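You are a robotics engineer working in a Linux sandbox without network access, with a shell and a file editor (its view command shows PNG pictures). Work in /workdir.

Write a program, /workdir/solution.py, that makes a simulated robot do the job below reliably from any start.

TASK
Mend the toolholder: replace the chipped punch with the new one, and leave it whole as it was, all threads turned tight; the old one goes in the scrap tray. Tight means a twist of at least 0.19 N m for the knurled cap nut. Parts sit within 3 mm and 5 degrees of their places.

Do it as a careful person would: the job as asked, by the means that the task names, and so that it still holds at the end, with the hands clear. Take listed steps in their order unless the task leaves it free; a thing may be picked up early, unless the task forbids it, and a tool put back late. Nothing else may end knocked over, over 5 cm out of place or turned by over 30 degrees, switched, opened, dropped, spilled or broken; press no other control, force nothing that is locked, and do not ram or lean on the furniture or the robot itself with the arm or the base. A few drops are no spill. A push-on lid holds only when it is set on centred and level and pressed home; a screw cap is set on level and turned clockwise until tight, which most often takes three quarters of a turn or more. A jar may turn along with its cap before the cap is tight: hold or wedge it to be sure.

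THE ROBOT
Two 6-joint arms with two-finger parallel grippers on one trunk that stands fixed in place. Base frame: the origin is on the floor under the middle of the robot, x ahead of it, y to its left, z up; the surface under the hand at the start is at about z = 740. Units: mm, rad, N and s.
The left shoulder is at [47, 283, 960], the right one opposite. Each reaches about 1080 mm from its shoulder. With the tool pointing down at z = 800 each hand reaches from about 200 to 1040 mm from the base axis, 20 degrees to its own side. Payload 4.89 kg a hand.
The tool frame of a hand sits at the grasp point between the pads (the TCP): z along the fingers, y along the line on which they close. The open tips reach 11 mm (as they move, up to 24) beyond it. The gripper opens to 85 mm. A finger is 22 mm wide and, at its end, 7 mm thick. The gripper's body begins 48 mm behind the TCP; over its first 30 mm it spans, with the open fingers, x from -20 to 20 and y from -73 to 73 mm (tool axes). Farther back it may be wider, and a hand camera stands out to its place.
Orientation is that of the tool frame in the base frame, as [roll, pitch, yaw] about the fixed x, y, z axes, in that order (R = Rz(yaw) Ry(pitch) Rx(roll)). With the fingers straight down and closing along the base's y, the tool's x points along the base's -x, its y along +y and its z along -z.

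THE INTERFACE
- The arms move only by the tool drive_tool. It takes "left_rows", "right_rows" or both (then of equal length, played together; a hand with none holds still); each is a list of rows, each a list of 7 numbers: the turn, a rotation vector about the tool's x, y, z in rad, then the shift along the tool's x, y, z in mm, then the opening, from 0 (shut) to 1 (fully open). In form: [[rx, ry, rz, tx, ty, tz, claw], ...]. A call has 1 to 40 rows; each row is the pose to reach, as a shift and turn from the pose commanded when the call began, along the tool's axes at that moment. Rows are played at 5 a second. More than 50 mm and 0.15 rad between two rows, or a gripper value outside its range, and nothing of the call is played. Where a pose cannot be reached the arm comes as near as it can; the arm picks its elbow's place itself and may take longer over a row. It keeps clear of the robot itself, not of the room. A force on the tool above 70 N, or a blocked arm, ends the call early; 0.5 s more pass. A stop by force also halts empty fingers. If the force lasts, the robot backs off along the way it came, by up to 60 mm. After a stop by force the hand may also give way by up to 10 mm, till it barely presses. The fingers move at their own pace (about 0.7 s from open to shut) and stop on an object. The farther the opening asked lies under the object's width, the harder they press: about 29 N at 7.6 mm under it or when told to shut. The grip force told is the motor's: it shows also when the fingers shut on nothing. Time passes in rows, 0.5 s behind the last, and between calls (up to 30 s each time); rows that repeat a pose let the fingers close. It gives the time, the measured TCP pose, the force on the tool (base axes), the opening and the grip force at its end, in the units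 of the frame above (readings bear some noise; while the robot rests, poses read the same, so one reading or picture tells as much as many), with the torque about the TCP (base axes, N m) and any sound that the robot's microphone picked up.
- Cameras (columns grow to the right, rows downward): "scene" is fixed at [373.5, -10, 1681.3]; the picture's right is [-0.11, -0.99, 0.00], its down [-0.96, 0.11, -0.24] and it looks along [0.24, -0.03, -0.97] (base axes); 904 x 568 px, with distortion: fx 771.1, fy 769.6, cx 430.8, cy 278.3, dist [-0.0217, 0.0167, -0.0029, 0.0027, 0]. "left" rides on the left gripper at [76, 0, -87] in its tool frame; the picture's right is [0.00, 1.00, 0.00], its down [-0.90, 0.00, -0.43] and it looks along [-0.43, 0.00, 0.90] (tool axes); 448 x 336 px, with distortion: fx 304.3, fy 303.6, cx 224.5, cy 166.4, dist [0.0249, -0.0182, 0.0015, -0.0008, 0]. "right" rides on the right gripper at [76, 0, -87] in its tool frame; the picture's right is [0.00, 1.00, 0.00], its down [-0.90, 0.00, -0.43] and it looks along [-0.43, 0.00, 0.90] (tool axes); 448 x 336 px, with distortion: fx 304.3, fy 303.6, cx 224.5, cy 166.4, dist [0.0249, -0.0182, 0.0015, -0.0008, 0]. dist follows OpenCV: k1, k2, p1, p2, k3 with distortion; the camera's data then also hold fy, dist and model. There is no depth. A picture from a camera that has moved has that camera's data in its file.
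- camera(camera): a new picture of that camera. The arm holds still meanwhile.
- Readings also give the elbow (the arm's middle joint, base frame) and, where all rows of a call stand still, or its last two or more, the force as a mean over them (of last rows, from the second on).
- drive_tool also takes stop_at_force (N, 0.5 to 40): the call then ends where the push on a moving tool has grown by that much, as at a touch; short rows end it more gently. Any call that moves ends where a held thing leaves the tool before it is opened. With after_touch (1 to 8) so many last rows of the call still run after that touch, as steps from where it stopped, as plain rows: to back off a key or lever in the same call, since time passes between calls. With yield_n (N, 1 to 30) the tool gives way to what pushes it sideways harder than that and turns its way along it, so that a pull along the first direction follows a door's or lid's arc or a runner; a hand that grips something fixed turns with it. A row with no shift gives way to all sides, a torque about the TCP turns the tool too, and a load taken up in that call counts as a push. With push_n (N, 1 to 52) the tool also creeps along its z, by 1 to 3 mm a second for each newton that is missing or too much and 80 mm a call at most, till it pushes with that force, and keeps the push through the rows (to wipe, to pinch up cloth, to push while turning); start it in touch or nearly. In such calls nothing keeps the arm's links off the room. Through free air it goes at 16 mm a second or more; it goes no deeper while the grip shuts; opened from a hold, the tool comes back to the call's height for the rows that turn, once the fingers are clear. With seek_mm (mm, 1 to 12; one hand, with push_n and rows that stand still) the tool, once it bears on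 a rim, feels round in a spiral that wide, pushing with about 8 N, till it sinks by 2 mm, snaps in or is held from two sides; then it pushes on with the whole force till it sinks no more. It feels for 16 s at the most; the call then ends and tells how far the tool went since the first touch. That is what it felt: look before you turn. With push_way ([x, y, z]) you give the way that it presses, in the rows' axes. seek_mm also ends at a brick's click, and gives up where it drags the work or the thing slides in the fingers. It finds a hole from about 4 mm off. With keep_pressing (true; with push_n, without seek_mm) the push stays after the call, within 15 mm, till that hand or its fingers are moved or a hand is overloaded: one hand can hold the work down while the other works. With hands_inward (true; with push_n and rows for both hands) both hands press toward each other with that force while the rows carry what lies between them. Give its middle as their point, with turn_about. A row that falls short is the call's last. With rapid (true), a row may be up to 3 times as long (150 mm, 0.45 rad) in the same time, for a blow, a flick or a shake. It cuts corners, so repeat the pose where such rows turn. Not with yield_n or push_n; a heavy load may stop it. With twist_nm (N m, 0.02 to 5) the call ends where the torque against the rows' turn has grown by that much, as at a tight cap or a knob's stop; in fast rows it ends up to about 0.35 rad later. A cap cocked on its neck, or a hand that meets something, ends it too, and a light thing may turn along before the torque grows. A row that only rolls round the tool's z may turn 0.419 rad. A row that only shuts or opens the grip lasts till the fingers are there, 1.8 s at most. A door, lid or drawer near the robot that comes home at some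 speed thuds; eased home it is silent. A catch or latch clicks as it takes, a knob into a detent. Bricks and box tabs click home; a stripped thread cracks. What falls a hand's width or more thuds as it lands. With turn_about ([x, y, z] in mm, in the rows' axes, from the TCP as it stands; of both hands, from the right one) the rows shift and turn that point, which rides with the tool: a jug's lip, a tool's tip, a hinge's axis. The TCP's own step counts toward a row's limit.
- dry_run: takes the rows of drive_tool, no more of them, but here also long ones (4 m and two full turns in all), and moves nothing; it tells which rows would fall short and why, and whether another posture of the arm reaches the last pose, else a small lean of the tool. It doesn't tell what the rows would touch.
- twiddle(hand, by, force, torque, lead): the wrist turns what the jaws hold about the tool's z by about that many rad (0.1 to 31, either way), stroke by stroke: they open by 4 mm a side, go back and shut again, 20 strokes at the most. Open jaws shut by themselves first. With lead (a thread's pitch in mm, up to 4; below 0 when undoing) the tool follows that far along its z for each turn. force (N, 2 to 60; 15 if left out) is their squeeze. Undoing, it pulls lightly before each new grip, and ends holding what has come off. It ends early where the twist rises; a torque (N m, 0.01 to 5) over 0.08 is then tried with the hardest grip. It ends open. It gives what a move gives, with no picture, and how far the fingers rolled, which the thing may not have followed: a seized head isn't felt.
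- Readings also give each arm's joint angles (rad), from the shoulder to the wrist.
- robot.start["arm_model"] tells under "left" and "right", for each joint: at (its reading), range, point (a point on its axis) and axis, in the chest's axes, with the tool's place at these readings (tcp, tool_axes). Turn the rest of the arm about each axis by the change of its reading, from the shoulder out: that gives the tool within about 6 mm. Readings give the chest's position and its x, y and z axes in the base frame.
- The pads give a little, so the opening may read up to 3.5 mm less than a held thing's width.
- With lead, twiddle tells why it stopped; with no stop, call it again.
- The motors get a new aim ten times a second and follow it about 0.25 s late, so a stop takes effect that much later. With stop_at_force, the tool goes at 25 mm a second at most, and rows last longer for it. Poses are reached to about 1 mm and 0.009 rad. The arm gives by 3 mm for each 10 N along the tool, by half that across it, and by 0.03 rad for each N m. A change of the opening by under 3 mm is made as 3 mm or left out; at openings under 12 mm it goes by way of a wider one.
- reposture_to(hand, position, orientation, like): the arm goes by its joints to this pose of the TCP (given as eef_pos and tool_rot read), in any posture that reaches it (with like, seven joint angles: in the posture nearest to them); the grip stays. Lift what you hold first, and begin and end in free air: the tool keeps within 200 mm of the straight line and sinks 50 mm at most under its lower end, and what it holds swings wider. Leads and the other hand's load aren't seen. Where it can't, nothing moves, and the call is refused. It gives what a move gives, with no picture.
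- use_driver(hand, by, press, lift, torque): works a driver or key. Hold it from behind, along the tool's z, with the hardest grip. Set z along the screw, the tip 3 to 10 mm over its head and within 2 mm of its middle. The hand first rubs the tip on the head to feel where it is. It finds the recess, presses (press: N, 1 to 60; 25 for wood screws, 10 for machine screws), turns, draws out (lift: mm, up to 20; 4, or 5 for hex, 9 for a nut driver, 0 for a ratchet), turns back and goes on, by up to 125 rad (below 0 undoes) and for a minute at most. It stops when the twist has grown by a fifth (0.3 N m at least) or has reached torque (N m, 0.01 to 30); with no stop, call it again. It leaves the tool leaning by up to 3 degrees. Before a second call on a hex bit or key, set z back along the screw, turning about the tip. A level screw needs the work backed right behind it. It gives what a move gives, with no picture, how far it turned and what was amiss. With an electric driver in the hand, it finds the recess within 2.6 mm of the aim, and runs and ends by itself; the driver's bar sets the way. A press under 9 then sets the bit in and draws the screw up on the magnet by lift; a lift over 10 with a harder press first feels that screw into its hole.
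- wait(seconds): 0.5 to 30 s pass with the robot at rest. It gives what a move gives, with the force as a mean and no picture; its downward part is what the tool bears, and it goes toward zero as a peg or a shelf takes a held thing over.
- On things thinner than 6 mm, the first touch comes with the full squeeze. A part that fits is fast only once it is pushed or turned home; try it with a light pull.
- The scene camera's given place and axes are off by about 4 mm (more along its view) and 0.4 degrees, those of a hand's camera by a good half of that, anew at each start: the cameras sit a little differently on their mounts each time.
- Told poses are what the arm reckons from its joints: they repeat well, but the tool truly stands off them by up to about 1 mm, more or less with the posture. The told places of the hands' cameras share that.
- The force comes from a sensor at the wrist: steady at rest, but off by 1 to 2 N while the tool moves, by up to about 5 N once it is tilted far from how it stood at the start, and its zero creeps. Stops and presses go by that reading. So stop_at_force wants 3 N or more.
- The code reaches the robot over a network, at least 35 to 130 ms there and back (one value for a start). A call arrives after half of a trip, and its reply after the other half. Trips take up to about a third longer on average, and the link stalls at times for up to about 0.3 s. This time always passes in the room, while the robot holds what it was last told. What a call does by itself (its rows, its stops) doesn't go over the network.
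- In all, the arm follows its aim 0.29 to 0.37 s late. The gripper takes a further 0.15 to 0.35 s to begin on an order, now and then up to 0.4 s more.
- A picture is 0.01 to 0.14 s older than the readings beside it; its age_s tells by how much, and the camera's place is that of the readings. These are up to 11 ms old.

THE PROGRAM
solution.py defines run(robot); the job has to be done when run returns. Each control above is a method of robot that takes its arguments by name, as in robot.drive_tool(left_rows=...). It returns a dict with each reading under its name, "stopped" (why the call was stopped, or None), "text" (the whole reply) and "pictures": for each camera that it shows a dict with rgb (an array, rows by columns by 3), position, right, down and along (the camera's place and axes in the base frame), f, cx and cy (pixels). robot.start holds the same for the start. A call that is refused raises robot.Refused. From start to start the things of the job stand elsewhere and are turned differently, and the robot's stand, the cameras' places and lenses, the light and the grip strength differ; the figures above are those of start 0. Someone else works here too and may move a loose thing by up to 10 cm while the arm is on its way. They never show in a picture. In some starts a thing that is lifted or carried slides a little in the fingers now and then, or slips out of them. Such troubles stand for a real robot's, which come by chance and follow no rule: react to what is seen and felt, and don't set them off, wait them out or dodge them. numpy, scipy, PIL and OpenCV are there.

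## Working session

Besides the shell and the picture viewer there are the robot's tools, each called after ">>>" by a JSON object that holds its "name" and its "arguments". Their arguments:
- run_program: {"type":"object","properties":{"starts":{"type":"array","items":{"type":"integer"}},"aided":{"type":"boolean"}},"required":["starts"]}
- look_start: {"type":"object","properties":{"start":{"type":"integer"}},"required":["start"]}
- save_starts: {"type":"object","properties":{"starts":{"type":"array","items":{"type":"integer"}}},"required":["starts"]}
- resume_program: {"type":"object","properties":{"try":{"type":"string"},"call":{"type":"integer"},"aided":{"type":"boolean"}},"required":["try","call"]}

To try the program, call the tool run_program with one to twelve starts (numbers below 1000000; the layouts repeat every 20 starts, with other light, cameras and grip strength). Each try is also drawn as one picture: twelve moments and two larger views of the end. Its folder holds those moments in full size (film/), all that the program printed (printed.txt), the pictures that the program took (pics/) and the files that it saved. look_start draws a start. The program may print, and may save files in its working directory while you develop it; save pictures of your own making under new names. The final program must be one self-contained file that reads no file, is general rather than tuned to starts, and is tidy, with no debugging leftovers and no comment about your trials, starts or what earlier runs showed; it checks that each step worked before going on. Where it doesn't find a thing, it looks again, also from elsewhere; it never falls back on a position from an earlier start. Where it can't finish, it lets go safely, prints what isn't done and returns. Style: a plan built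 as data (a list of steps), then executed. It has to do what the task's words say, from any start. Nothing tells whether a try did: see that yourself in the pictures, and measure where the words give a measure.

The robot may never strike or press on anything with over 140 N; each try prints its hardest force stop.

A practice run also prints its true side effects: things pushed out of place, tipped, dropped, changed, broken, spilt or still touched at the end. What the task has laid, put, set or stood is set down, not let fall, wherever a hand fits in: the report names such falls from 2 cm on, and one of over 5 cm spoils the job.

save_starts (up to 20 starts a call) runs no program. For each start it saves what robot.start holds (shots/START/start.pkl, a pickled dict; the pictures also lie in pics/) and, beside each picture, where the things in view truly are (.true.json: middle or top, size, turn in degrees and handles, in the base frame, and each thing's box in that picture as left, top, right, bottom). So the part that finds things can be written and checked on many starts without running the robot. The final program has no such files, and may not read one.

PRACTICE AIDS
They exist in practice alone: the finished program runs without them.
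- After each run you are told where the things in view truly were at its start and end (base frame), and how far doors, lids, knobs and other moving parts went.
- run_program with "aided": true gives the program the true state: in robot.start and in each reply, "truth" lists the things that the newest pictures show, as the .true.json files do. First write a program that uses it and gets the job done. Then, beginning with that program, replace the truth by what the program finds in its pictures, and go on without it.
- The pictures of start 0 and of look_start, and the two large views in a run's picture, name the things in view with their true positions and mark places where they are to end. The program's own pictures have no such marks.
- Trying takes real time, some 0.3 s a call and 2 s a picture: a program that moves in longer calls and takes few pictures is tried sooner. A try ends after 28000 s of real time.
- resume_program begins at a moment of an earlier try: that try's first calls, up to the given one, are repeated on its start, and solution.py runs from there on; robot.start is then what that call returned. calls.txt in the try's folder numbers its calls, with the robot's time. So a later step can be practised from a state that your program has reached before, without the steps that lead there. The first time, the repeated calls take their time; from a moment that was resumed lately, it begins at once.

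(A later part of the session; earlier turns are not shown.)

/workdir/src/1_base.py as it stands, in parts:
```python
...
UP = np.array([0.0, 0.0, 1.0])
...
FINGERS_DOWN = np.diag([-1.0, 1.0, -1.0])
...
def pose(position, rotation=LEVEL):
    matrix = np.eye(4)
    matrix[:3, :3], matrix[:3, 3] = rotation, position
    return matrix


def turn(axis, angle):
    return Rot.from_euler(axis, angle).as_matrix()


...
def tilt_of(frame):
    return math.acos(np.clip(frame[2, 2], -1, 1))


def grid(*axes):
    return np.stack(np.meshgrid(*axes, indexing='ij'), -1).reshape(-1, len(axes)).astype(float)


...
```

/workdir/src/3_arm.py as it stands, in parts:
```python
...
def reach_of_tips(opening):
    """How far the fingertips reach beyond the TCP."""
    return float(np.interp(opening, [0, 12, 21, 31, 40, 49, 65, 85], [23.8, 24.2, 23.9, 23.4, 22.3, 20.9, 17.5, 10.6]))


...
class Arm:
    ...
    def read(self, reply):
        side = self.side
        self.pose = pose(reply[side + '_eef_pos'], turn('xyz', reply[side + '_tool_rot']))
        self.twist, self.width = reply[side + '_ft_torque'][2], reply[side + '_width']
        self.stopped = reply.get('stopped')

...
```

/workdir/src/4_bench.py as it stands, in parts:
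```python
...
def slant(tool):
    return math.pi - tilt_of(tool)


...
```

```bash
    def gap(self, points, margin=0):
        return (points[:, 2] - self.ground(points, margin)).min()

    def room(self, points):
        """How much side room the points have, up to 12 mm; 0 if they touch something."""
        room = 0
        for margin in (1, 3, 6, 12):
            if self.gap(points, margin) < 0.7:
                break
            room = margin
        return room

    def open_board(self, points):
        """How far the bare board extends round each point."""
        return self.at(cv2.distanceTransform(np.uint8(abs(self.maps[0]) < 0.5), cv2.DIST_L2, 5), points)


def poses_alike(part, frame):
    """The frames that describe the same pose of the part and in which a grip closes level."""
    count = 24 if abs(frame[2, 2]) > 0.999 else 2
    frames = [frame @ pose([0, 0, 0], turn('z', 2 * math.pi * k / count)) for k in range(count)]
    if part.two_way and count == 2:
        frames += [each @ pose(part.length * UP, turn('y', math.pi)) for each in frames]
    return frames


def plain_grip(part):
    """The tool in the frame of a part that is gripped from straight above."""
    return pose(part.grip * UP, FINGERS_DOWN)


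def slanted_grips(part):
    """Other grips as (worth, tool in the part's frame): the more of the part between the pads, the better."""
    tip = reach_of_tips(part.width)
    axis = grid([0], [0], np.arange(part.rings[0][1] + 3 if part.solid else 0, part.length) + 0.5)
    for lean, depth, share in grid(np.radians(np.arange(-165, 181, 15)), np.arange(-13, 7, 1.0), (0.35, 0.55, 0.75)):
        grip = pose(share * part.length * UP, turn('y', lean) @ FINGERS_DOWN) @ pose(-(tip + depth) * UP)
        x, _, z = apply(np.linalg.inv(grip), axis).T
        held = axis[(abs(x) < 11) & (z < tip) & (z > tip - 36), 2]
        clear_of_palm = (apply(np.linalg.inv(grip), part.hull)[:, 2] > -42).all()
        if len(held) >= min(8, 0.6 * part.length) and clear_of_palm:
            yield min(len(held), 22) - 0.15 * abs(held.mean() - 0.45 * part.length), grip


def slant(tool):
    return math.pi - tilt_of(tool)


def best_frame(arm, relief, part, frames, grip):
    """Of the frames, the one in which the hand has most room with that grip; None if it has none."""
    options = []
    for frame in frames:
        tool = frame @ grip
        if slant(tool) < STEEPEST_TOOL and arm.reaches(tool) and arm.reaches(moved(tool, 95 * UP)):
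            room = relief.room(arm.hull(tool, part.width + JAW_PLAY, part.width))
            if room:
                options.append((room + tool[1, 1] + 0.5 * np.linalg.norm(apply(tool, -242 * UP) - arm.shoulder) / -100, frame))
    return max(options, key=lambda option: option[0])[1] if options else None


def first_goal(arm, relief, part, goals, grip):
    """The first of the goals, each a list of frames, that can be reached with that grip."""
    frames = (best_frame(arm, relief, part, goal, grip) for goal in goals)
    return next((frame for frame in frames if frame is not None), None)


def plan_move(arm, relief, part, frame, goals, slanted=True):
    """How to take the part from its frame to one of the goals: (its frame, the grip, its frame there) or None."""
    starts, grips = poses_alike(part, frame), [plain_grip(part)]
    if slanted and goals:
        def cost(entry):
            steepest = max(min(slant(each @ entry[1]) for each in frames) for frames in (starts, goals[0]))
            return 12 * steepest - entry[0]
        grips += [grip for _, grip in sorted(slanted_grips(part), key=cost)]
    for grip in grips:
        start = best_frame(arm, relief, part, starts, grip)
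        goal = None if start is None else first_goal(arm, relief, part, goals, grip)
        if goal is not None:
            return start, grip, goal
    return None


def standing(part, point):
    """A goal: the part upright on that point."""
    return poses_alike(part, pose(point))


def lying(part, point):
    """A goal: the part on its side over that point, pointing any way."""
    tilt = part.lying_tilt
    frame = part.placed(part.rest_height(tilt) * UP, turn('y', tilt)[:, 2])
    return [pose(point, turn('z', heading)) @ each
            for heading in np.radians(np.arange(0, 360, 15)) for each in poses_alike(part, frame)[:2]]


E
cat > src/5_job.py <<'E'
# ------------------------------------------------------------------------------------------- the job

SURVEY = [(0, 0), (50, 170), (50, -170), (-150, 110), (-150, -110), (0, 340), (0, -340)]
Held = namedtuple('Held', 'part grip')


class Job:
    """The robot's skills at this bench. The steps of PLAN return True once their end is seen or felt."""

    def __init__(self, robot):
        self.robot = robot
        self.arms = [Arm(robot, side) for side in ('left', 'right')]
        self.arm, self.bench, self.held = self.arms[0], None, None
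        self.mount, self.white = np.eye(4), 190.0
        self.random = np.random.default_rng(1)
        self.set_down = set()

    # Moving

    def stand_aside(self, arm):
        arm.go(arm.upright([450, 520 * arm.sign, TABLE_Z + 340], 0))

    def check_move(self, done):
        """After a move: whatever was held must still be held, and nothing may have stopped the arm."""
        if self.held and abs(self.arm.width - self.held.part.width) > 3 or 'left the tool' in (self.arm.stopped or ''):
            raise Mishap(f'the {self.held.part.name} slipped out' if self.held else 'something slipped out')
        if not done:
            raise Mishap('the arm was stopped: ' + self.arm.stopped)

    def travel(self, goal, opening=None):
        """Rise, and go across until the hand is at or above the goal."""
        arm, held = self.arm, self.held
        opening = arm.opening if opening is None else opening
        relief, level = Relief(self.bench, held and held.part), -math.inf
        for tool in [arm.aim] + arm.line(arm.aim, goal, 12):
            points = arm.hull(tool, max(opening, arm.opening), min(opening, arm.opening))
            if held:
                points = np.vstack([points, apply(tool @ np.linalg.inv(held.grip), held.part.hull)])
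            gap = relief.gap(points, 12) if held else min(relief.gap(points, 12), points[:, 2].min() - self.bench.z - 92)
            level = max(level, tool[2, 3] - gap + 8)
        if held and self.bench.on_axis(self.bench.places[held.part]):
            self.check_move(not arm.feel(level, 9, 5))
        elif level > arm.aim[2, 3] + 1:
            self.check_move(arm.go(at_height(arm.aim, level), step=30))
        arm.opening = opening
        self.check_move(arm.go(at_height(goal, max(level, goal[2, 3])), step=30 if held else 45))

    def gauge(self, opening, lowest):
        """How high the top of the stack is that the fingertips meet at that opening, round the holder's axis."""
        arm, tips = self.arm, reach_of_tips(opening)
        self.travel(pose(self.bench.centre + (104 + tips) * UP, self.bench.holder[:3, :3] @ FINGERS_DOWN), opening)
        met = arm.feel(self.bench.z + lowest - 7 + tips, 4, 3)
        return arm.pose[2, 3] - tips - self.bench.z if met else 0.0

    # Looking

    def take_picture(self):
        arm = self.arm
        view = View(self.robot.camera(camera=arm.side)['pictures'][arm.side], self.mount, self.white)
        for side in (-1, 1):
            view.cover(apply(arm.pose, (finger(arm.width - 4, reach_of_tips(arm.width) + 2) * [1.1, side, 1])))
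        return view

    def scene(self):
        return View(self.robot.camera(camera='scene')['pictures']['scene'])

    def look(self, target, height, spin=0.0):
        """A picture from that height over the target, or from as near to there as the arm gets."""
        point = np.array([*target[:2], self.bench.z + height])
        back = 10 * unit((self.arm.shoulder - point) * [1, 1, 0])
        tools = (self.arm.upright(point + k * back, spin) for k in range(60))
        self.travel(next(tool for tool in tools if self.arm.reaches(moved(tool, 10 * UP))), FULL_OPEN)
        return self.take_picture()

    def survey(self, near):
        """Pictures of the whole board and round it, beginning near a point, then again from other sides."""
        targets = sorted(apply(self.bench.holder, np.column_stack([SURVEY, np.zeros(len(SURVEY))])),
                         key=lambda target: apart(target, near))
        for spin in (0.3, -1.2):
            for target in targets:
                yield self.look(target, 210, spin)

    def candidates(self, part, views):
        bench = self.bench
        return search(part, views, Relief(bench, part).ground, lambda middles: bench.may_hold(part, middles), self.random)

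    def inspect(self, part, guess):
        """The part's exact pose from two close pictures round a guess; None if it is not there."""
        for _ in range(3):
            target = part.middle(guess)
            views = [self.look(target, 135, spin) for spin in (-0.55, 0.55)]
            frames = [settle(part, views, frame) for frame in [guess] + [frame for _, frame in self.candidates(part, views)]]
            middles, axes = np.array([part.middle(frame) for frame in frames]), np.array(frames)[:, :3, 2]
            alike = likeness(part, views, middles, axes, 1) * self.bench.may_hold(part, middles)
            edges = np.array([agreement(part, views, frame) for frame in frames])
            best = np.argmax(alike * edges)
            if alike[best] < 0.25 or edges[best] < 0.55:
                return None
            guess = frames[best]
            if apart(middles[best], target) < 30:
                break
        gap = Relief(self.bench, part).gap(apply(guess, part.hull))
        return moved(guess, -gap * UP) if abs(gap) < 2 else guess

    def hunt(self, part, near):
        tried = []
        for view in self.survey(near):
            for score, guess in self.candidates(part, [view]):
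                if score > 0.25 and all(apart(part.middle(guess), place) > 20 for place in tried):
                    tried.append(part.middle(guess))
                    frame = self.inspect(part, guess)
                    if frame is not None:
                        return frame
        return None

    def feel_for(self, part):
        """The part's pose if it is the top one in the holder, found by touch; else None."""
        top = self.gauge(0 if part.solid else 15, part.seat + part.length)
        if top < part.seat + part.length - 2.5:
            return None
        return moved(self.bench.holder, (top - part.length) * UP)

    def find(self, part):
        """The part's pose now: where it was last, else in the holder, else anywhere round about."""
        bench = self.bench
        last = bench.places.pop(part, None)
        if last is None:
            ways = []
        else:
            ways = [lambda: self.inspect(part, last), lambda: self.feel_for(part)]
            if apart(part.middle(last), bench.centre) < 15:
                ways.reverse()
        ways.append(lambda: self.hunt(part, bench.centre if last is None else part.middle(last)))
        for way in ways:
            try:
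                frame = way()
            finally:
                if last is not None:
                    bench.places[part] = last
            if frame is not None:
                bench.places[part] = frame
                return frame
        raise Stuck(f'the {part.name} is nowhere to be seen')

    def free_spots(self, part):
        """Bare places on the board, the handiest first. The same look measures the holder afresh."""
        bench = self.bench
        view = self.look(apply(bench.holder, [-30, 0, 0]), 200, 0.5)
        plate = fit(PLATE, [view], moved(bench.holder, PLATE_TOP * UP), [1, 1, 0, 0, 0, 0.02])
        if agreement(PLATE, [view], plate) > 0.7:
            bench.place_holder(moved(plate, -PLATE_TOP * UP))
        local = grid(np.arange(-100, 101, 8), np.arange(-200, 201, 8), [0])
        spots = apply(bench.holder, local)
        pixels = view.project(spots[:, None] + np.vstack([circle(radius, 0)[::5, :3] for radius in (8, 20, 32)]))
        bare = sample(view.colours['blue'] * view.clear, pixels).mean(1)
        room = Relief(bench, part).open_board(spots)
        worth = np.minimum(room, 42) + 60 * np.minimum(bare, 0.95) - 0.1 * np.hypot(*local.T[:2]) - 0.05 * local[:, 0]
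        chosen = []
        for k in np.argsort(-worth):
            if room[k] > 28 and len(chosen) < 10 and all(apart(spots[k], other) > 30 for other in chosen):
                chosen.append(spots[k])
        return chosen

    # Handling

    def close_on(self, part, frame):
        """Shut the jaws on the part, which they centre between them."""
        arm = self.arm
        arm.jaws(part.width - SQUEEZE)
        if abs(arm.width - part.width) > 2.5:
            raise Mishap(f'the jaws did not close on the {part.name}')
        grip = np.linalg.inv(frame) @ pose(arm.pose[:3, 3], arm.aim[:3, :3])
        self.held = Held(part, moved(grip, -grip[:3, 1] * (grip[:3, 1] @ grip[:3, 3])))
        self.set_down.discard(part)

    def pick(self, part, frame, grip):
        tool = frame @ grip
        self.travel(tool, part.width + JAW_PLAY)
        if self.arm.feel(tool[2, 3], 6, 5) and self.arm.pose[2, 3] > tool[2, 3] + 2:
            raise Mishap(f'something is in the way of the {part.name}')
        self.close_on(part, frame)

    def release(self, frame):
        part, self.held = self.held.part, None
        self.arm.jaws(part.width + JAW_PLAY)
        self.bench.places[part] = frame

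    def put(self, goal):
        """Set the held part down; False, with the part still held, if it meets something too early."""
        arm, part = self.arm, self.held.part
        tool = goal @ self.held.grip
        self.travel(tool)
        self.bench.places[part] = goal
        met = arm.feel(tool[2, 3] + 10, 5, 5) or arm.feel(tool[2, 3] - 16, 4, 2)
        self.check_move(True)
        if met and arm.pose[2, 3] > tool[2, 3] + 14:
            return False
        self.release(moved(goal, (min(arm.pose[2, 3] - tool[2, 3], 0)) * UP))
        self.set_down.add(part)
        return True

    def put_anywhere(self, goals):
        """Set the held part down at the first of the goals that turns out to be free."""
        part, grip = self.held
        for goal in goals:
            frame = best_frame(self.arm, Relief(self.bench, part), part, goal, grip)
            if frame is not None and self.put(frame):
                return
        raise Mishap(f'there was no free place for the {part.name}')

    def put_aside(self, part, frame):
        """Stand the part on a bare place of the board; one that is upside down is first laid on its side."""
        spots, bench = self.free_spots(part), self.bench
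        if bench.on_axis(bench.places[part]):
            frame = bench.places[part]
            if part is NUT and frame[2, 3] < bench.z + NUT.seat + THREAD_LENGTH + 2:
                self.unscrew(frame)
                return self.put_anywhere([standing(part, spot) for spot in spots])
        for way in (standing, lying):
            goals = [way(part, spot) for spot in spots]
            plan = plan_move(self.arm, Relief(bench, part), part, frame, goals)
            if plan:
                self.pick(part, *plan[:2])
                return self.put_anywhere(goals)
        raise Mishap(f'the hand cannot get at the {part.name}')

    def insert(self, part, frame, grip, seat):
        """Lower the part onto the holder, feeling for the way in where it catches."""
        arm, bench = self.arm, self.bench
        self.pick(part, frame, grip)
        tool = seat @ self.held.grip
        self.travel(tool)
        rest = tool[2, 3] + (THREAD_LENGTH if part is NUT else 0)
        for attempt in range(1 if part is NUT else 3):
            if attempt:
                arm.play([arm.aim] * 3, push_n=8, seek_mm=4)
                self.check_move(True)
            arm.feel(rest - 6, 6, 3)
            self.check_move(True)
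            if arm.pose[2, 3] < rest + 4:
                break
        if arm.pose[2, 3] < rest + 9:
            return self.release(bench.seat(part))
        bench.places[part] = bench.seat(part)
        self.put_anywhere([standing(part, frame[:3, 3])])
        self.free_spots(part)

    def grip_nut(self, z, spin):
        """Open round the nut, turn the hand to that spin and shut it again; gives the twist read with open jaws."""
        arm, frame = self.arm, at_height(self.bench.holder, z)
        tool = arm.upright(frame[:3, 3] + NUT.grip * UP, spin)
        if self.held:
            self.release(frame)
            self.check_move(arm.spin(spin - arm.wrist_angles(arm.aim)[3]) and arm.go(tool))
        else:
            self.travel(tool, NUT.width + JAW_PLAY)
            if arm.feel(tool[2, 3], 6, 5):
                raise Mishap('something is in the way of the cap nut')
        idle = arm.twist
        self.close_on(NUT, frame)
        return idle

    def unscrew(self, frame):
        """Turn the nut off its thread, and end holding it."""
        z, rise = frame[2, 3], THREAD_PITCH * WRIST_STROKE / (2 * math.pi)
        for _ in range(max(1, math.ceil((self.bench.z + NUT.seat + THREAD_LENGTH - z) / rise))):
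            self.grip_nut(z, -WRIST_STROKE / 2)
            self.check_move(self.arm.spin(WRIST_STROKE, rise))
            z += rise

    def twist_home(self, idle):
        """Turn the held nut on in small steps; True once it bears the twist."""
        arm = self.arm
        for _ in range(20):
            if arm.twist - idle > TIGHT_TWIST or arm.wrist_angles(arm.aim)[3] < -WRIST_LIMIT:
                break
            arm.spin(-0.03)
        return arm.twist - idle > TIGHT_TWIST

    def screw_down(self, frame):
        """Turn the nut down until it is tight, quickly at first and slowly near its seat."""
        arm, z, seat = self.arm, frame[2, 3], self.bench.z + NUT.seat
        rise = THREAD_PITCH * WRIST_STROKE / (2 * math.pi)
        for _ in range(8):
            idle = self.grip_nut(z, WRIST_STROKE / 2)
            quick = WRIST_STROKE * np.clip((z - seat - 0.8) / rise, 0, 1)
            free = (arm.spin(-quick, step=0.3, push_n=4, twist_nm=0.15)
                    and arm.spin(quick - WRIST_STROKE, step=0.08, push_n=4, twist_nm=0.15))
            if not free and self.twist_home(idle):
                self.release(at_height(frame, seat))
                return True
            z = max(z - rise, seat)
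        self.release(at_height(frame, z))
        return False

    def recover(self):
        """Let go of whatever is held where it cannot fall, and raise the hand."""
        arm = self.arm
        if self.held:
            part, grip = self.held
            if abs(arm.width - part.width) < 3 and 'left the tool' not in (arm.stopped or ''):
                arm.feel(arm.aim[2, 3] - 200, 5, 3)
            frame = arm.pose @ np.linalg.inv(grip)
            middle = part.middle(frame)
            if apart(middle, self.bench.centre) < 15:
                self.release(self.bench.seat(part))
            else:
                middle[2] = Relief(self.bench, part).ground(middle) + part.rest_height(tilt_of(frame))
                self.release(part.placed(middle, frame[:3, 2]))
        elif arm.opening < arm.width + 3:
            arm.jaws(max(arm.width, arm.opening + SQUEEZE) + JAW_PLAY)
        if self.bench:
            arm.go(at_height(arm.aim, max(arm.aim[2, 3], self.bench.z + 135)), step=20)

    # Steps

    def overviews(self):
        """Pictures of the table: as it is, with the arms aside, and from each hand."""
        yield self.scene()
        for arm in self.arms:
            self.stand_aside(arm)
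        yield self.scene()
        for arm in self.arms:
            for x in (560, 720):
                arm.go(arm.upright([x, 60 * arm.sign, TABLE_Z + 320], 0))
                yield View(self.robot.camera(camera=arm.side)['pictures'][arm.side])
            self.stand_aside(arm)

    def calibrate(self, views, slack):
        """Find the holder and how the camera sits on the hand, both from pictures of the holder's plate."""
        plate = moved(self.bench.holder, PLATE_TOP * UP)
        values = adjust(PLATE, views, lambda values, view: np.linalg.inv(view.told @ nudge(values)) @ plate @ nudge(values[6:]),
                        [3, 3, 3, 0.006, 0.006, 0.006, 3, 3, slack, 0, 0, 0.02], (10, 8, 6, 4, 3, 2, 1.5, 1.5))
        self.mount, plate = nudge(values), plate @ nudge(values[6:])
        for view in views:
            view.frame = view.told @ self.mount
        self.bench.place_holder(moved(plate, -PLATE_TOP * UP), self.bench.places)
        steel = apply(plate, grid((-12, 0, 12), (-44, 44), [0]))
        self.white = np.percentile(np.vstack([sample(view.rgb, view.project(steel)) for view in views]), 60, axis=0)
        return agreement(PLATE, views, plate) > 0.65

    def measure_holder(self, holder):
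        self.bench, self.mount = Bench(holder), np.eye(4)
        views = [self.look(self.bench.centre, 220, 0.5)]
        for holder in find_plates(views[0], self.bench.centre, 90)[:1]:
            self.bench = bench = Bench(holder)
            views += [self.look(bench.centre, 140, spin) for spin in (1.9, 0, -1.9)]
            if self.calibrate(views, 3):
                error = self.gauge(15, NUT.seat + NUT.length - 8) - NUT.seat - NUT.length
                if abs(error) < 10:
                    bench.place_holder(moved(bench.holder, error * UP), bench.places)
                    return self.calibrate(views, 0)
        return False

    def find_holder(self):
        for view in self.overviews():
            for holder in find_plates(view, (700, 0), 450):
                left, right = self.arms
                near_enough = left.reaches(left.upright(holder[:3, 3] + 150 * UP, 0))
                self.arm, other = (left, right) if near_enough else (right, left)
                self.stand_aside(other)
                if self.measure_holder(holder):
                    return True
        raise Stuck('the toolholder is nowhere to be seen')

    def find_scrap_tray(self):
        bench = self.bench
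        rough = find_tray(self.scene(), bench.z)
        rough = bench.tray if rough is None else rough
        near = bench.centre if rough is None else rough[:3, 3]
        for view in chain((self.look(near, 210, spin) for spin in (0, 0.6)), self.survey(near)):
            tray = find_tray(view, bench.z)
            if tray is not None:
                bench.tray = tray
                return True
        raise Stuck('the scrap tray is nowhere to be seen')

    def find_spare(self):
        return self.find(NEW) is not None

    def take_off(self, part):
        frame = self.find(part)
        if apart(part.middle(frame), self.bench.centre) < 70:
            self.put_aside(part, frame)
        return True

    def scrap(self, part):
        bench = self.bench
        frame = self.find(part)
        self.find_scrap_tray()
        inside = bench.in_tray(part, frame)
        if inside and part in self.set_down:
            return True
        floor = apply(bench.tray, TRAY_FLOOR * UP)
        for way in (lying, standing):
            plan = plan_move(self.arm, Relief(bench, part), part, frame, [way(part, floor)])
            if plan:
                self.pick(part, *plan[:2])
                if not self.put(plan[2]):
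                    self.put_anywhere([way(part, spot) for spot in self.free_spots(part)])
                return False
        if not inside:
            self.put_aside(part, frame)
        return inside

    def fit_in(self, part):
        bench = self.bench
        frame = self.find(part)
        if bench.on_axis(frame):
            if frame[2, 3] < bench.z + part.seat + (THREAD_LENGTH if part is NUT else 0) + 1.8:
                return True
        elif tilt_of(frame) < 0.01:
            plan = plan_move(self.arm, Relief(bench, part), part, frame, [poses_alike(part, bench.seat(part))], False)
            if plan:
                self.insert(part, *plan)
                return False
        self.put_aside(part, frame)
        return False

    def tighten(self):
        bench = self.bench
        if not bench.on_axis(bench.places[NUT]) and not self.fit_in(NUT):
            return False
        tight = self.screw_down(bench.places[NUT])
        frame = self.find(NUT)
        if tight and abs(frame[2, 3] - bench.z - NUT.seat) < 1:
            return True
        self.put_aside(NUT, frame)
        return False

    def withdraw(self):
        self.recover()
        self.stand_aside(self.arm)
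        return True


E
cat > src/6_plan.py <<'E'
Step = namedtuple('Step', 'words action things')

PLAN = [
    Step('find the toolholder', Job.find_holder, ()),
    Step('find the scrap tray', Job.find_scrap_tray, ()),
    Step('find the new punch', Job.find_spare, ()),
    Step('unscrew the cap nut and put it aside', Job.take_off, (NUT,)),
    Step('take off the washer', Job.take_off, (WASHER,)),
    Step('take off the sleeve', Job.take_off, (SLEEVE,)),
    Step('lay the chipped punch in the scrap tray', Job.scrap, (OLD,)),
    Step('put in the new punch', Job.fit_in, (NEW,)),
    Step('put the sleeve back', Job.fit_in, (SLEEVE,)),
    Step('put the washer back', Job.fit_in, (WASHER,)),
    Step('set the cap nut on', Job.fit_in, (NUT,)),
    Step('turn the cap nut tight', Job.tighten, ()),
    Step('take the hand away', Job.withdraw, ()),
]


def carry_out(job, step):
    for _ in range(ROUNDS):
        try:
            if step.action(job, *step.things):
                return
        except Mishap as mishap:
            print(f'{step.words}: {mishap}; trying again')
            job.recover()
    raise Stuck(f'it did not work in {ROUNDS} rounds')


def run(robot):
    job = Job(robot)
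    for number, step in enumerate(PLAN):
        try:
            carry_out(job, step)
        except (Stuck, robot.Refused) as reason:
            job.recover()
            print(f'Stopped, because {reason}. Not done:', '; '.join(later.words for later in PLAN[number:]))
            return
    print('The toolholder is mended.')
E
sed -i 's/^from functools import cached_property/from functools import cached_property\nfrom itertools import chain/' src/1_base.py
cat > dev/wrap.py <<'E'


# ---- dev wrapper
import pickle, time, traceback, builtins
_run = run
_OUT = open('out.txt', 'w'); _LOG = []; _S = dict(clock=0, call=0, truth={})
_NAMES = {'punch':'new punch','chipped punch':'chipped punch','knurled cap nut':'cap nut','thrust washer':'washer','clamping sleeve':'sleeve','toolholder':'holder','scrap tray':'tray'}
np.set_printoptions(suppress=True, precision=1, linewidth=200)
def note(*a): builtins.print('[%d %.0f]' % (_S['call'], _S['clock']), *a, file=_OUT, flush=True)
def print(*a): note('PRINT', *a); builtins.print(*[str(x)[:110] for x in a])
def _f(x):
    if isinstance(x, Part): return x.name
    if isinstance(x, np.ndarray) and x.shape == (4, 4): return '%s t%.0f' % (x[:3, 3], math.degrees(tilt_of(x)))
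    if isinstance(x, float): return '%.2f' % x
    if isinstance(x, View): return 'view'
    if isinstance(x, (list, tuple)): return '(' + ', '.join(_f(y) for y in x[:3]) + ')' if len(x) < 4 else '[%d]' % len(x)
    return str(x)
def _trace(owner, name):
    fn = getattr(owner, name)
    def w(self, *a, **k):
        t = time.process_time(); r = fn(self, *a, **k)
        extra = ''
        if name in ('inspect', 'feel_for') and r is not None and a[0].name in _S['truth']:
            T = _S['truth'][a[0].name]; extra = 'TRUE %s t%s err %s' % (T['centre'], T['tilt'], a[0].middle(r) - T['centre'])
        if name == 'measure_holder': extra = '%s mount %s white %s' % (_f(self.bench.holder), self.mount[:3, 3], self.white)
        note(name, *map(_f, a), '->', _f(r), extra, 'cpu %.1f' % (time.process_time() - t)); return r
    setattr(owner, name, w)
for _n in 'gauge candidates inspect hunt close_on put insert measure_holder twist_home'.split(): _trace(Job, _n)
_tp = Job.take_picture
def _take(self):
    v = _tp(self); _LOG.append(dict(call=_S['call'], pic=_S['pic'], pose=self.arm.pose.copy(), width=self.arm.width, mount=self.mount, white=self.white, holder=self.bench.holder, tray=self.bench.tray,
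        places={p.name: f for p, f in self.bench.places.items()}, held=self.held and (self.held.part.name, self.held.grip), truth=dict(_S['truth']), seen=_S['seen'], step=_S['step'])); return v
Job.take_picture = _take
_co = carry_out
def carry_out(job, step):
    _S['job'] = job; _S['step'] = step.words; note('==', step.words); _co(job, step)
class _Robot:
    def __init__(self, r): self.r = r; self.start = r.start; self.Refused = r.Refused
    def __getattr__(self, n):
        def call(**k):
            if n == 'drive_tool' and 'inject' in globals(): k = inject(self.r, k)
            r = getattr(self.r, n)(**k); _S['call'] += 1; _S['clock'] = r.get('clock', _S['clock'])
            for t in r.get('truth', []):
                if t['name'] in _NAMES: _S['truth'][_NAMES[t['name']]] = t
            if n == 'camera': _S['pic'] = r['pictures'][k['camera']]; _S['seen'] = [_NAMES.get(t['name']) for t in r.get('truth', [])]
            if n == 'drive_tool':
                side = 'left' if 'left_rows' in k else 'right'
                if r['stopped'] or len(k) > 1 or len(k[side + '_rows']) == 1 or 'short' in r['text']:
                    note('   drive', len(k[side + '_rows']), {a: b for a, b in k.items() if 'rows' not in a}, r[side + '_eef_pos'], 'F', r[side + '_force'], 'tw', r[side + '_ft_torque'][2], 'w', r[side + '_width'], (r['stopped'] or '')[:150], 'SHORT ' + r['text'][:300] if 'short' in r['text'] else '')
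            return r
        return call
def run(robot):
    try: _run(_Robot(robot))
    except Exception: note(traceback.format_exc()); raise
    finally: pickle.dump(_LOG, open('log.pkl', 'wb'))
E
cat > dev/mk.sh <<'E'
#!/bin/bash
cd /workdir; cat src/[1-6]_*.py "$@" > solution.py; python3 -c "import ast;ast.parse(open('solution.py').read())"
E
chmod +x dev/mk.sh; dev/mk.sh dev/wrap.py
cat > dev/t2.py <<'E'
from lib import *
class R: start=pickle.load(open('shots/0/start.pkl','rb'))
arm=Arm(R,'left')
for s in range(20):
    T=truth_of(s); H=pose([*T['toolholder']['centre'][:2],752]); b=Bench(H); b.tray=pose([*T['scrap tray']['centre'][:2],752])
    c=np.array(T['punch']['centre'])
    b.places[NEW]=NEW.placed(c,UP if s!=18 else turn('y',math.radians(49))[:,2])
    for p,o in ((NUT,(-87,0)),(WASHER,(-80,65)),(SLEEVE,(-80,-65))): b.places[p]=moved(H,[*o,0])
    t=time.time(); p=plan_move(arm,Relief(b,OLD),OLD,b.seat(OLD),[lying(OLD,apply(b.tray,4*UP))])
    f=lambda p: None if p is None else (p[1][:3,3].round(0),[np.degrees(arm.wrist_angles(F@p[1]))[1:].round(0) for F in (p[0],p[2])])
    del b.places[OLD]
    q=plan_move(arm,Relief(b,NEW),NEW,b.places[NEW],[poses_alike(NEW,b.seat(NEW))],False)
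    if q is None: print('aside'); q=plan_move(arm,Relief(b,NEW),NEW,b.places[NEW],[standing(NEW,apply(H,[0,110,0]))])
    print(s,f(p),f(q),round(time.time()-t,1))
E
python3 dev/t2.py
```

```text
0 (array([-20.,   0.,  52.]), [array([-60.,  -6.,  -3.]), array([ 19., -28.,  54.])]) (array([ 0.,  0., 66.]), [array([ 0.,  0., 14.]), array([ 0.,  0., 25.])]) 7.4
1 (array([-20.,   0.,  52.]), [array([-59.,  11.,   6.]), array([ -7., -33., 103.])]) (array([ 0.,  0., 66.]), [array([ 0.,  0., 13.]), array([ 0.,  0., 24.])]) 7.3
2 (array([-20.,   0.,  52.]), [array([-60.,   3.,   2.]), array([-12., -32., 112.])]) (array([ 0.,  0., 66.]), [array([ 0.,  0., 35.]), array([ 0.,  0., 33.])]) 7.0
aside
3 (array([-20.,   0.,  52.]), [array([-60.,   1.,   0.]), array([-12., -32., 111.])]) (array([-3.,  0., 39.]), [array([-15.,   3.,  11.]), array([-15.,   2.,   9.])]) 5.6
4 (array([-20.,   0.,  52.]), [array([-60.,   1.,   1.]), array([ 23., -26.,  46.])]) (array([ 0.,  0., 66.]), [array([0., 0., 5.]), array([ 0.,  0., 16.])]) 7.4
5 (array([-20.,   0.,  52.]), [array([-60.,   6.,   4.]), array([ 22., -27.,  49.])]) (array([ 0.,  0., 66.]), [array([0., 0., 8.]), array([ 0.,  0., 20.])]) 6.8
6 (array([-20.,   0.,  52.]), [array([-60.,  -3.,  -2.]), array([ -9., -33., 106.])]) (array([ 0.,  0., 66.]), [array([ 0.,  0., 26.]), array([ 0.,  0., 27.])]) 6.5
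7 (array([-20.,   0.,  52.]), [array([-60.,  -1.,  -1.]), array([-10., -33., 108.])]) (array([ 0.,  0., 66.]), [array([ 0.,  0., 17.]), array([ 0.,  0., 29.])]) 5.8
8 (array([-20.,   0.,  52.]), [array([-60.,   1.,   1.]), array([ 28., -20.,  33.])]) (array([ 0.,  0., 66.]), [array([ 0.,  0., 22.]), array([ 0.,  0., 16.])]) 7.3
9 (array([-20.,   0.,  52.]), [array([-60.,  -6.,  -3.]), array([ 19., -28.,  54.])]) (array([ 0.,  0., 66.]), [array([0., 0., 6.]), array([ 0.,  0., 25.])]) 7.0
10 (array([-20.,   0.,  52.]), [array([-60.,   9.,   5.]), array([ 21., -27.,  50.])]) (array([ 0.,  0., 66.]), [array([ 0.,  0., 13.]), array([ 0.,  0., 21.])]) 6.5
11 (array([-20.,   0.,  52.]), [array([-60.,   6.,   4.]), array([ 22., -27.,  49.])]) (array([ 0.,  0., 66.]), [array([ 0.,  0., 12.]), array([ 0.,  0., 20.])]) 6.4
12 (array([-20.,   0.,  52.]), [array([-60.,   6.,   4.]), array([ 22., -27.,  49.])]) (array([ 0.,  0., 66.]), [array([ 0.,  0., 13.]), array([ 0.,  0., 20.])]) 6.9
13 (array([-20.,   0.,  52.]), [array([-59.,  11.,   6.]), array([ -7., -33., 103.])]) (array([ 0.,  0., 66.]), [array([0., 0., 6.]), array([ 0.,  0., 24.])]) 6.7
14 (array([-20.,   0.,  52.]), [array([-60.,  -3.,  -2.]), array([ -9., -33., 106.])]) (array([ 0.,  0., 66.]), [array([ 0.,  0., 29.]), array([ 0.,  0., 27.])]) 6.2
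15 (array([-20.,   0.,  52.]), [array([-60.,   6.,   4.]), array([ 22., -27.,  49.])]) (array([ 0.,  0., 66.]), [array([ 0.,  0., 12.]), array([ 0.,  0., 20.])]) 6.6
16 (array([-20.,   0.,  52.]), [array([-60.,   9.,   5.]), array([ 26., -22.,  37.])]) (array([ 0.,  0., 66.]), [array([ 0.,  0., 27.]), array([ 0.,  0., 21.])]) 6.6
17 (array([-20.,   0.,  52.]), [array([-60.,  -6.,  -3.]), array([ 19., -28.,  54.])]) (array([ 0.,  0., 66.]), [array([ 0.,  0., 12.]), array([ 0.,  0., 25.])]) 6.5
aside
18 (array([-20.,   0.,  52.]), [array([-60.,  -6.,  -3.]), array([ 19., -28.,  54.])]) (array([-14.,   0.,  39.]), [array([ 4., -0.,  6.]), array([-45.,   1.,   1.])]) 6.8
19 (array([-20.,   0.,  52.]), [array([-60.,   1.,   1.]), array([ 23., -26.,  46.])]) (array([ 0.,  0., 66.]), [array([ 0.,  0., -4.]), array([ 0.,  0., 16.])]) 6.9
```

```bash
cd /workdir && python3 - <<'E'
p='src/4_bench.py'; s=open(p).read()
a=s.index('def slanted_grips'); b=s.index('def slant(tool)')
s=s[:a]+'''@lru_cache(maxsize=None)
def slanted_grips(part):
    """Other grips as (worth, tool in the part's frame): the more of the part between the pads, the better."""
    tip, grips = reach_of_tips(part.width), []
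    axis = grid([0], [0], np.arange(part.rings[0][1] + 3 if part.solid else 0, part.length) + 0.5)
    for lean in np.radians(np.arange(-165, 181, 15)):
        rotation = turn('y', lean) @ FINGERS_DOWN
        for depth, share in grid(np.arange(-13, 7), (0.35, 0.55, 0.75)):
            tcp = share * part.length * UP - (tip + depth) * rotation[:, 2]
            x, _, z = ((axis - tcp) @ rotation).T
            held = axis[(abs(x) < 11) & (z < tip) & (z > tip - 36), 2]
            if len(held) >= min(8, 0.6 * part.length) and ((part.hull - tcp) @ rotation[:, 2]).min() > -42:
                grips.append((min(len(held), 22) - 0.15 * abs(held.mean() - 0.45 * part.length), pose(tcp, rotation)))
    return grips


'''+s[b:]
s=s.replace('''            steepest = max(min(slant(each @ entry[1]) for each in frames) for frames in (starts, goals[0]))
            return 12 * steepest - entry[0]''','''            steepest = max(min(slant(each @ entry[1]) for each in frames[:4]) for frames in (starts, goals[0]))
            return 30 * steepest - entry[0]''')
s=s.replace("return math.acos(np.clip(frame[2, 2], -1, 1))","XX")
open(p,'w').write(s)
p='src/1_base.py'; s=open(p).read()
s=s.replace("from functools import cached_property","from functools import cached_property, lru_cache")
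s=s.replace("return math.acos(np.clip(frame[2, 2], -1, 1))","return math.atan2(math.hypot(frame[0, 2], frame[1, 2]), frame[2, 2])")
open(p,'w').write(s)
E
python3 dev/t2.py; dev/mk.sh dev/wrap.py
```

```text
0 (array([-19.,   0.,  59.]), [array([-44.,  10.,  10.]), array([ -37.,   34., -143.])]) (array([ 0.,  0., 66.]), [array([ 0.,  0., 14.]), array([ 0.,  0., 25.])]) 3.9
1 (array([-19.,   0.,  59.]), [array([-44.,   8.,   8.]), array([ -39.,   33., -146.])]) (array([ 0.,  0., 66.]), [array([ 0.,  0., 13.]), array([ 0.,  0., 24.])]) 3.6
2 (array([-19.,   0.,  59.]), [array([-45.,   2.,   2.]), array([ -34.,   37., -138.])]) (array([ 0.,  0., 66.]), [array([ 0.,  0., 35.]), array([ 0.,  0., 33.])]) 3.4
aside
3 (array([-19.,   0.,  59.]), [array([-45.,   0.,   0.]), array([ -44.,   24., -157.])]) (array([-3.,  0., 39.]), [array([-15.,   3.,  11.]), array([-15.,   2.,   9.])]) 2.7
4 (array([-19.,   0.,  59.]), [array([-45.,   1.,   1.]), array([ -42.,   29., -152.])]) (array([ 0.,  0., 66.]), [array([0., 0., 5.]), array([ 0.,  0., 16.])]) 4.1
5 (array([-19.,   0.,  59.]), [array([-45.,   5.,   5.]), array([ -40.,   31., -149.])]) (array([ 0.,  0., 66.]), [array([0., 0., 8.]), array([ 0.,  0., 20.])]) 4.2
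6 (array([-19.,   0.,  59.]), [array([-44.,  11.,  12.]), array([ -37.,   34., -144.])]) (array([ 0.,  0., 66.]), [array([ 0.,  0., 26.]), array([ 0.,  0., 27.])]) 3.5
7 (array([-19.,   0.,  59.]), [array([-44.,  13.,  13.]), array([ -38.,   34., -144.])]) (array([ 0.,  0., 66.]), [array([ 0.,  0., 17.]), array([ 0.,  0., 29.])]) 3.0
8 (array([-19.,   0.,  59.]), [array([-45.,   1.,   1.]), array([ -42.,   29., -152.])]) (array([ 0.,  0., 66.]), [array([ 0.,  0., 22.]), array([ 0.,  0., 16.])]) 4.1
9 (array([-19.,   0.,  59.]), [array([-44.,  10.,  10.]), array([ -37.,   34., -143.])]) (array([ 0.,  0., 66.]), [array([0., 0., 6.]), array([ 0.,  0., 25.])]) 3.9
10 (array([-19.,   0.,  59.]), [array([-45.,   6.,   6.]), array([ -39.,   33., -146.])]) (array([ 0.,  0., 66.]), [array([ 0.,  0., 13.]), array([ 0.,  0., 21.])]) 4.3
11 (array([-19.,   0.,  59.]), [array([-45.,   5.,   5.]), array([ -40.,   31., -149.])]) (array([ 0.,  0., 66.]), [array([ 0.,  0., 12.]), array([ 0.,  0., 20.])]) 4.1
12 (array([-19.,   0.,  59.]), [array([-45.,   5.,   5.]), array([ -40.,   31., -149.])]) (array([ 0.,  0., 66.]), [array([ 0.,  0., 13.]), array([ 0.,  0., 20.])]) 4.1
13 (array([-19.,   0.,  59.]), [array([-44.,   8.,   8.]), array([ -39.,   33., -146.])]) (array([ 0.,  0., 66.]), [array([0., 0., 6.]), array([ 0.,  0., 24.])]) 3.7
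14 (array([-19.,   0.,  59.]), [array([-44.,  11.,  12.]), array([ -37.,   34., -144.])]) (array([ 0.,  0., 66.]), [array([ 0.,  0., 29.]), array([ 0.,  0., 27.])]) 3.6
15 (array([-19.,   0.,  59.]), [array([-45.,   5.,   5.]), array([ -40.,   31., -149.])]) (array([ 0.,  0., 66.]), [array([ 0.,  0., 12.]), array([ 0.,  0., 20.])]) 3.9
16 (array([-19.,   0.,  59.]), [array([-45.,   6.,   6.]), array([ -39.,   33., -146.])]) (array([ 0.,  0., 66.]), [array([ 0.,  0., 27.]), array([ 0.,  0., 21.])]) 4.1
17 (array([-19.,   0.,  59.]), [array([-44.,  10.,  10.]), array([ -37.,   34., -143.])]) (array([ 0.,  0., 66.]), [array([ 0.,  0., 12.]), array([ 0.,  0., 25.])]) 4.0
aside
18 (array([-19.,   0.,  59.]), [array([-44.,  10.,  10.]), array([ -37.,   34., -143.])]) (array([-14.,   0.,  39.]), [array([ 4., -0.,  6.]), array([-45.,   1.,   1.])]) 4.1
19 (array([-19.,   0.,  59.]), [array([-45.,   1.,   1.]), array([ -42.,   29., -152.])]) (array([ 0.,  0., 66.]), [array([ 0.,  0., -4.]), array([ 0.,  0., 16.])]) 3.9
```

>>> {"name": "run_program", "arguments": {"starts": [0,3,18], "aided": true}}

```text
start 0: the program ran to its end; ended at 506 s after 246 calls; force stops 0; side effects: none; picture: runs/011_start0/film.png
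truly, at the start (base frame, mm): punch middle [629.0, 145.0, 789.0], turned 171.0 degrees; knurled cap nut middle [610.0, 10.0, 805.0], turned -90.0 degrees; chipped punch middle [610.0, 10.0, 807.0], turned -90.0 degrees; holder scrap top [620.0, -185.0, 756.0], turned -90.0 degrees; scrap tray middle [620.0, -185.0, 766.0], turned -90.0 degrees; toolholder middle [610.0, 10.0, 774.0], turned -90.0 degrees; toolholder board middle [610.0, 10.0, 749.0], turned -90.0 degrees; toolholder leaflet middle [866.0, -9.0, 873.0], turned -89.0 degrees
truly, at the end (base frame, mm): punch middle [610.0, 10.0, 807.0], turned 170.0 degrees; clamping sleeve middle [610.0, 10.0, 793.0], turned -99.0 degrees; thrust washer middle [610.0, 10.0, 812.0], turned -34.0 degrees; knurled cap nut middle [610.0, 10.0, 804.0], turned -164.0 degrees; chipped punch middle [619.0, -181.0, 765.0], turned 88.0 degrees; holder scrap top [620.0, -185.0, 756.0], turned -90.0 degrees; cloth middle [526.0, -670.0, 761.0], its own corners [[436.0, -755.0, 750.0], [436.0, -649.0, 747.0], [604.0, -665.0, 741.0], [538.0, -773.0, 746.0]], 23% lying open
take off the sleeve: the sleeve slipped out; trying again
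take off the sleeve: the sleeve slipped out; trying again
put the sleeve back: the sleeve slipped out; trying again
The toolholder is mended.

start 3: the program ran to its end; ended at 536 s after 240 calls; force stops 0; side effects: none; picture: runs/011_start3/film.png
truly, at the start (base frame, mm): punch middle [937.0, 125.0, 789.0], turned 66.0 degrees; knurled cap nut middle [860.0, 60.0, 805.0], turned -90.0 degrees; chipped punch middle [860.0, 60.0, 807.0], turned -90.0 degrees; holder scrap top [870.0, -135.0, 756.0], turned -90.0 degrees; scrap tray middle [870.0, -135.0, 766.0], turned -90.0 degrees; toolholder middle [860.0, 60.0, 774.0], turned -90.0 degrees; toolholder board middle [860.0, 60.0, 749.0], turned -90.0 degrees
truly, at the end (base frame, mm): punch middle [860.0, 60.0, 807.0], turned 49.0 degrees; clamping sleeve middle [860.0, 60.0, 793.0], turned -84.0 degrees; thrust washer middle [860.0, 60.0, 812.0], turned -134.0 degrees; knurled cap nut middle [860.0, 60.0, 804.0], turned -177.0 degrees; chipped punch middle [866.0, -136.0, 765.0], turned 89.0 degrees; holder scrap top [870.0, -135.0, 756.0], turned -90.0 degrees
The toolholder is mended.

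start 18: the program ran to its end; ended at 754 s after 371 calls; force stops 0; side effects: none; picture: runs/011_start18/film.png
truly, at the start (base frame, mm): punch middle [775.0, 205.0, 771.0], turned -17.0 degrees; knurled cap nut middle [610.0, 10.0, 805.0], turned -90.0 degrees; chipped punch middle [610.0, 10.0, 807.0], turned -90.0 degrees; holder scrap top [620.0, -185.0, 756.0], turned -90.0 degrees; scrap tray middle [620.0, -185.0, 766.0], turned -90.0 degrees; toolholder middle [610.0, 10.0, 774.0], turned -90.0 degrees; toolholder board middle [610.0, 10.0, 749.0], turned -90.0 degrees
truly, at the end (base frame, mm): punch middle [610.0, 9.0, 807.0], turned -27.0 degrees; clamping sleeve middle [610.0, 9.0, 793.0], turned -92.0 degrees; thrust washer middle [610.0, 9.0, 812.0], turned 11.0 degrees; knurled cap nut middle [610.0, 10.0, 804.0], turned -166.0 degrees; chipped punch middle [620.0, -188.0, 765.0], turned 89.0 degrees; holder scrap top [620.0, -185.0, 756.0], turned -90.0 degrees; cloth middle [526.0, -670.0, 761.0], its own corners [[436.0, -755.0, 750.0], [436.0, -649.0, 747.0], [604.0, -664.0, 741.0], [538.0, -773.0, 746.0]], 23% lying open
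put in the new punch: something is in the way of the new punch; trying again
put in the new punch: something is in the way of the new punch; trying again
put in the new punch: something is in the way of the new punch; trying again
put the washer back: the hand cannot get at the washer; trying again
put the washer back: the hand cannot get at the washer; trying again
put the washer back: the hand cannot get at the washer; trying again
put the washer back: the hand cannot get at the washer; trying again
The toolholder is mended.
```

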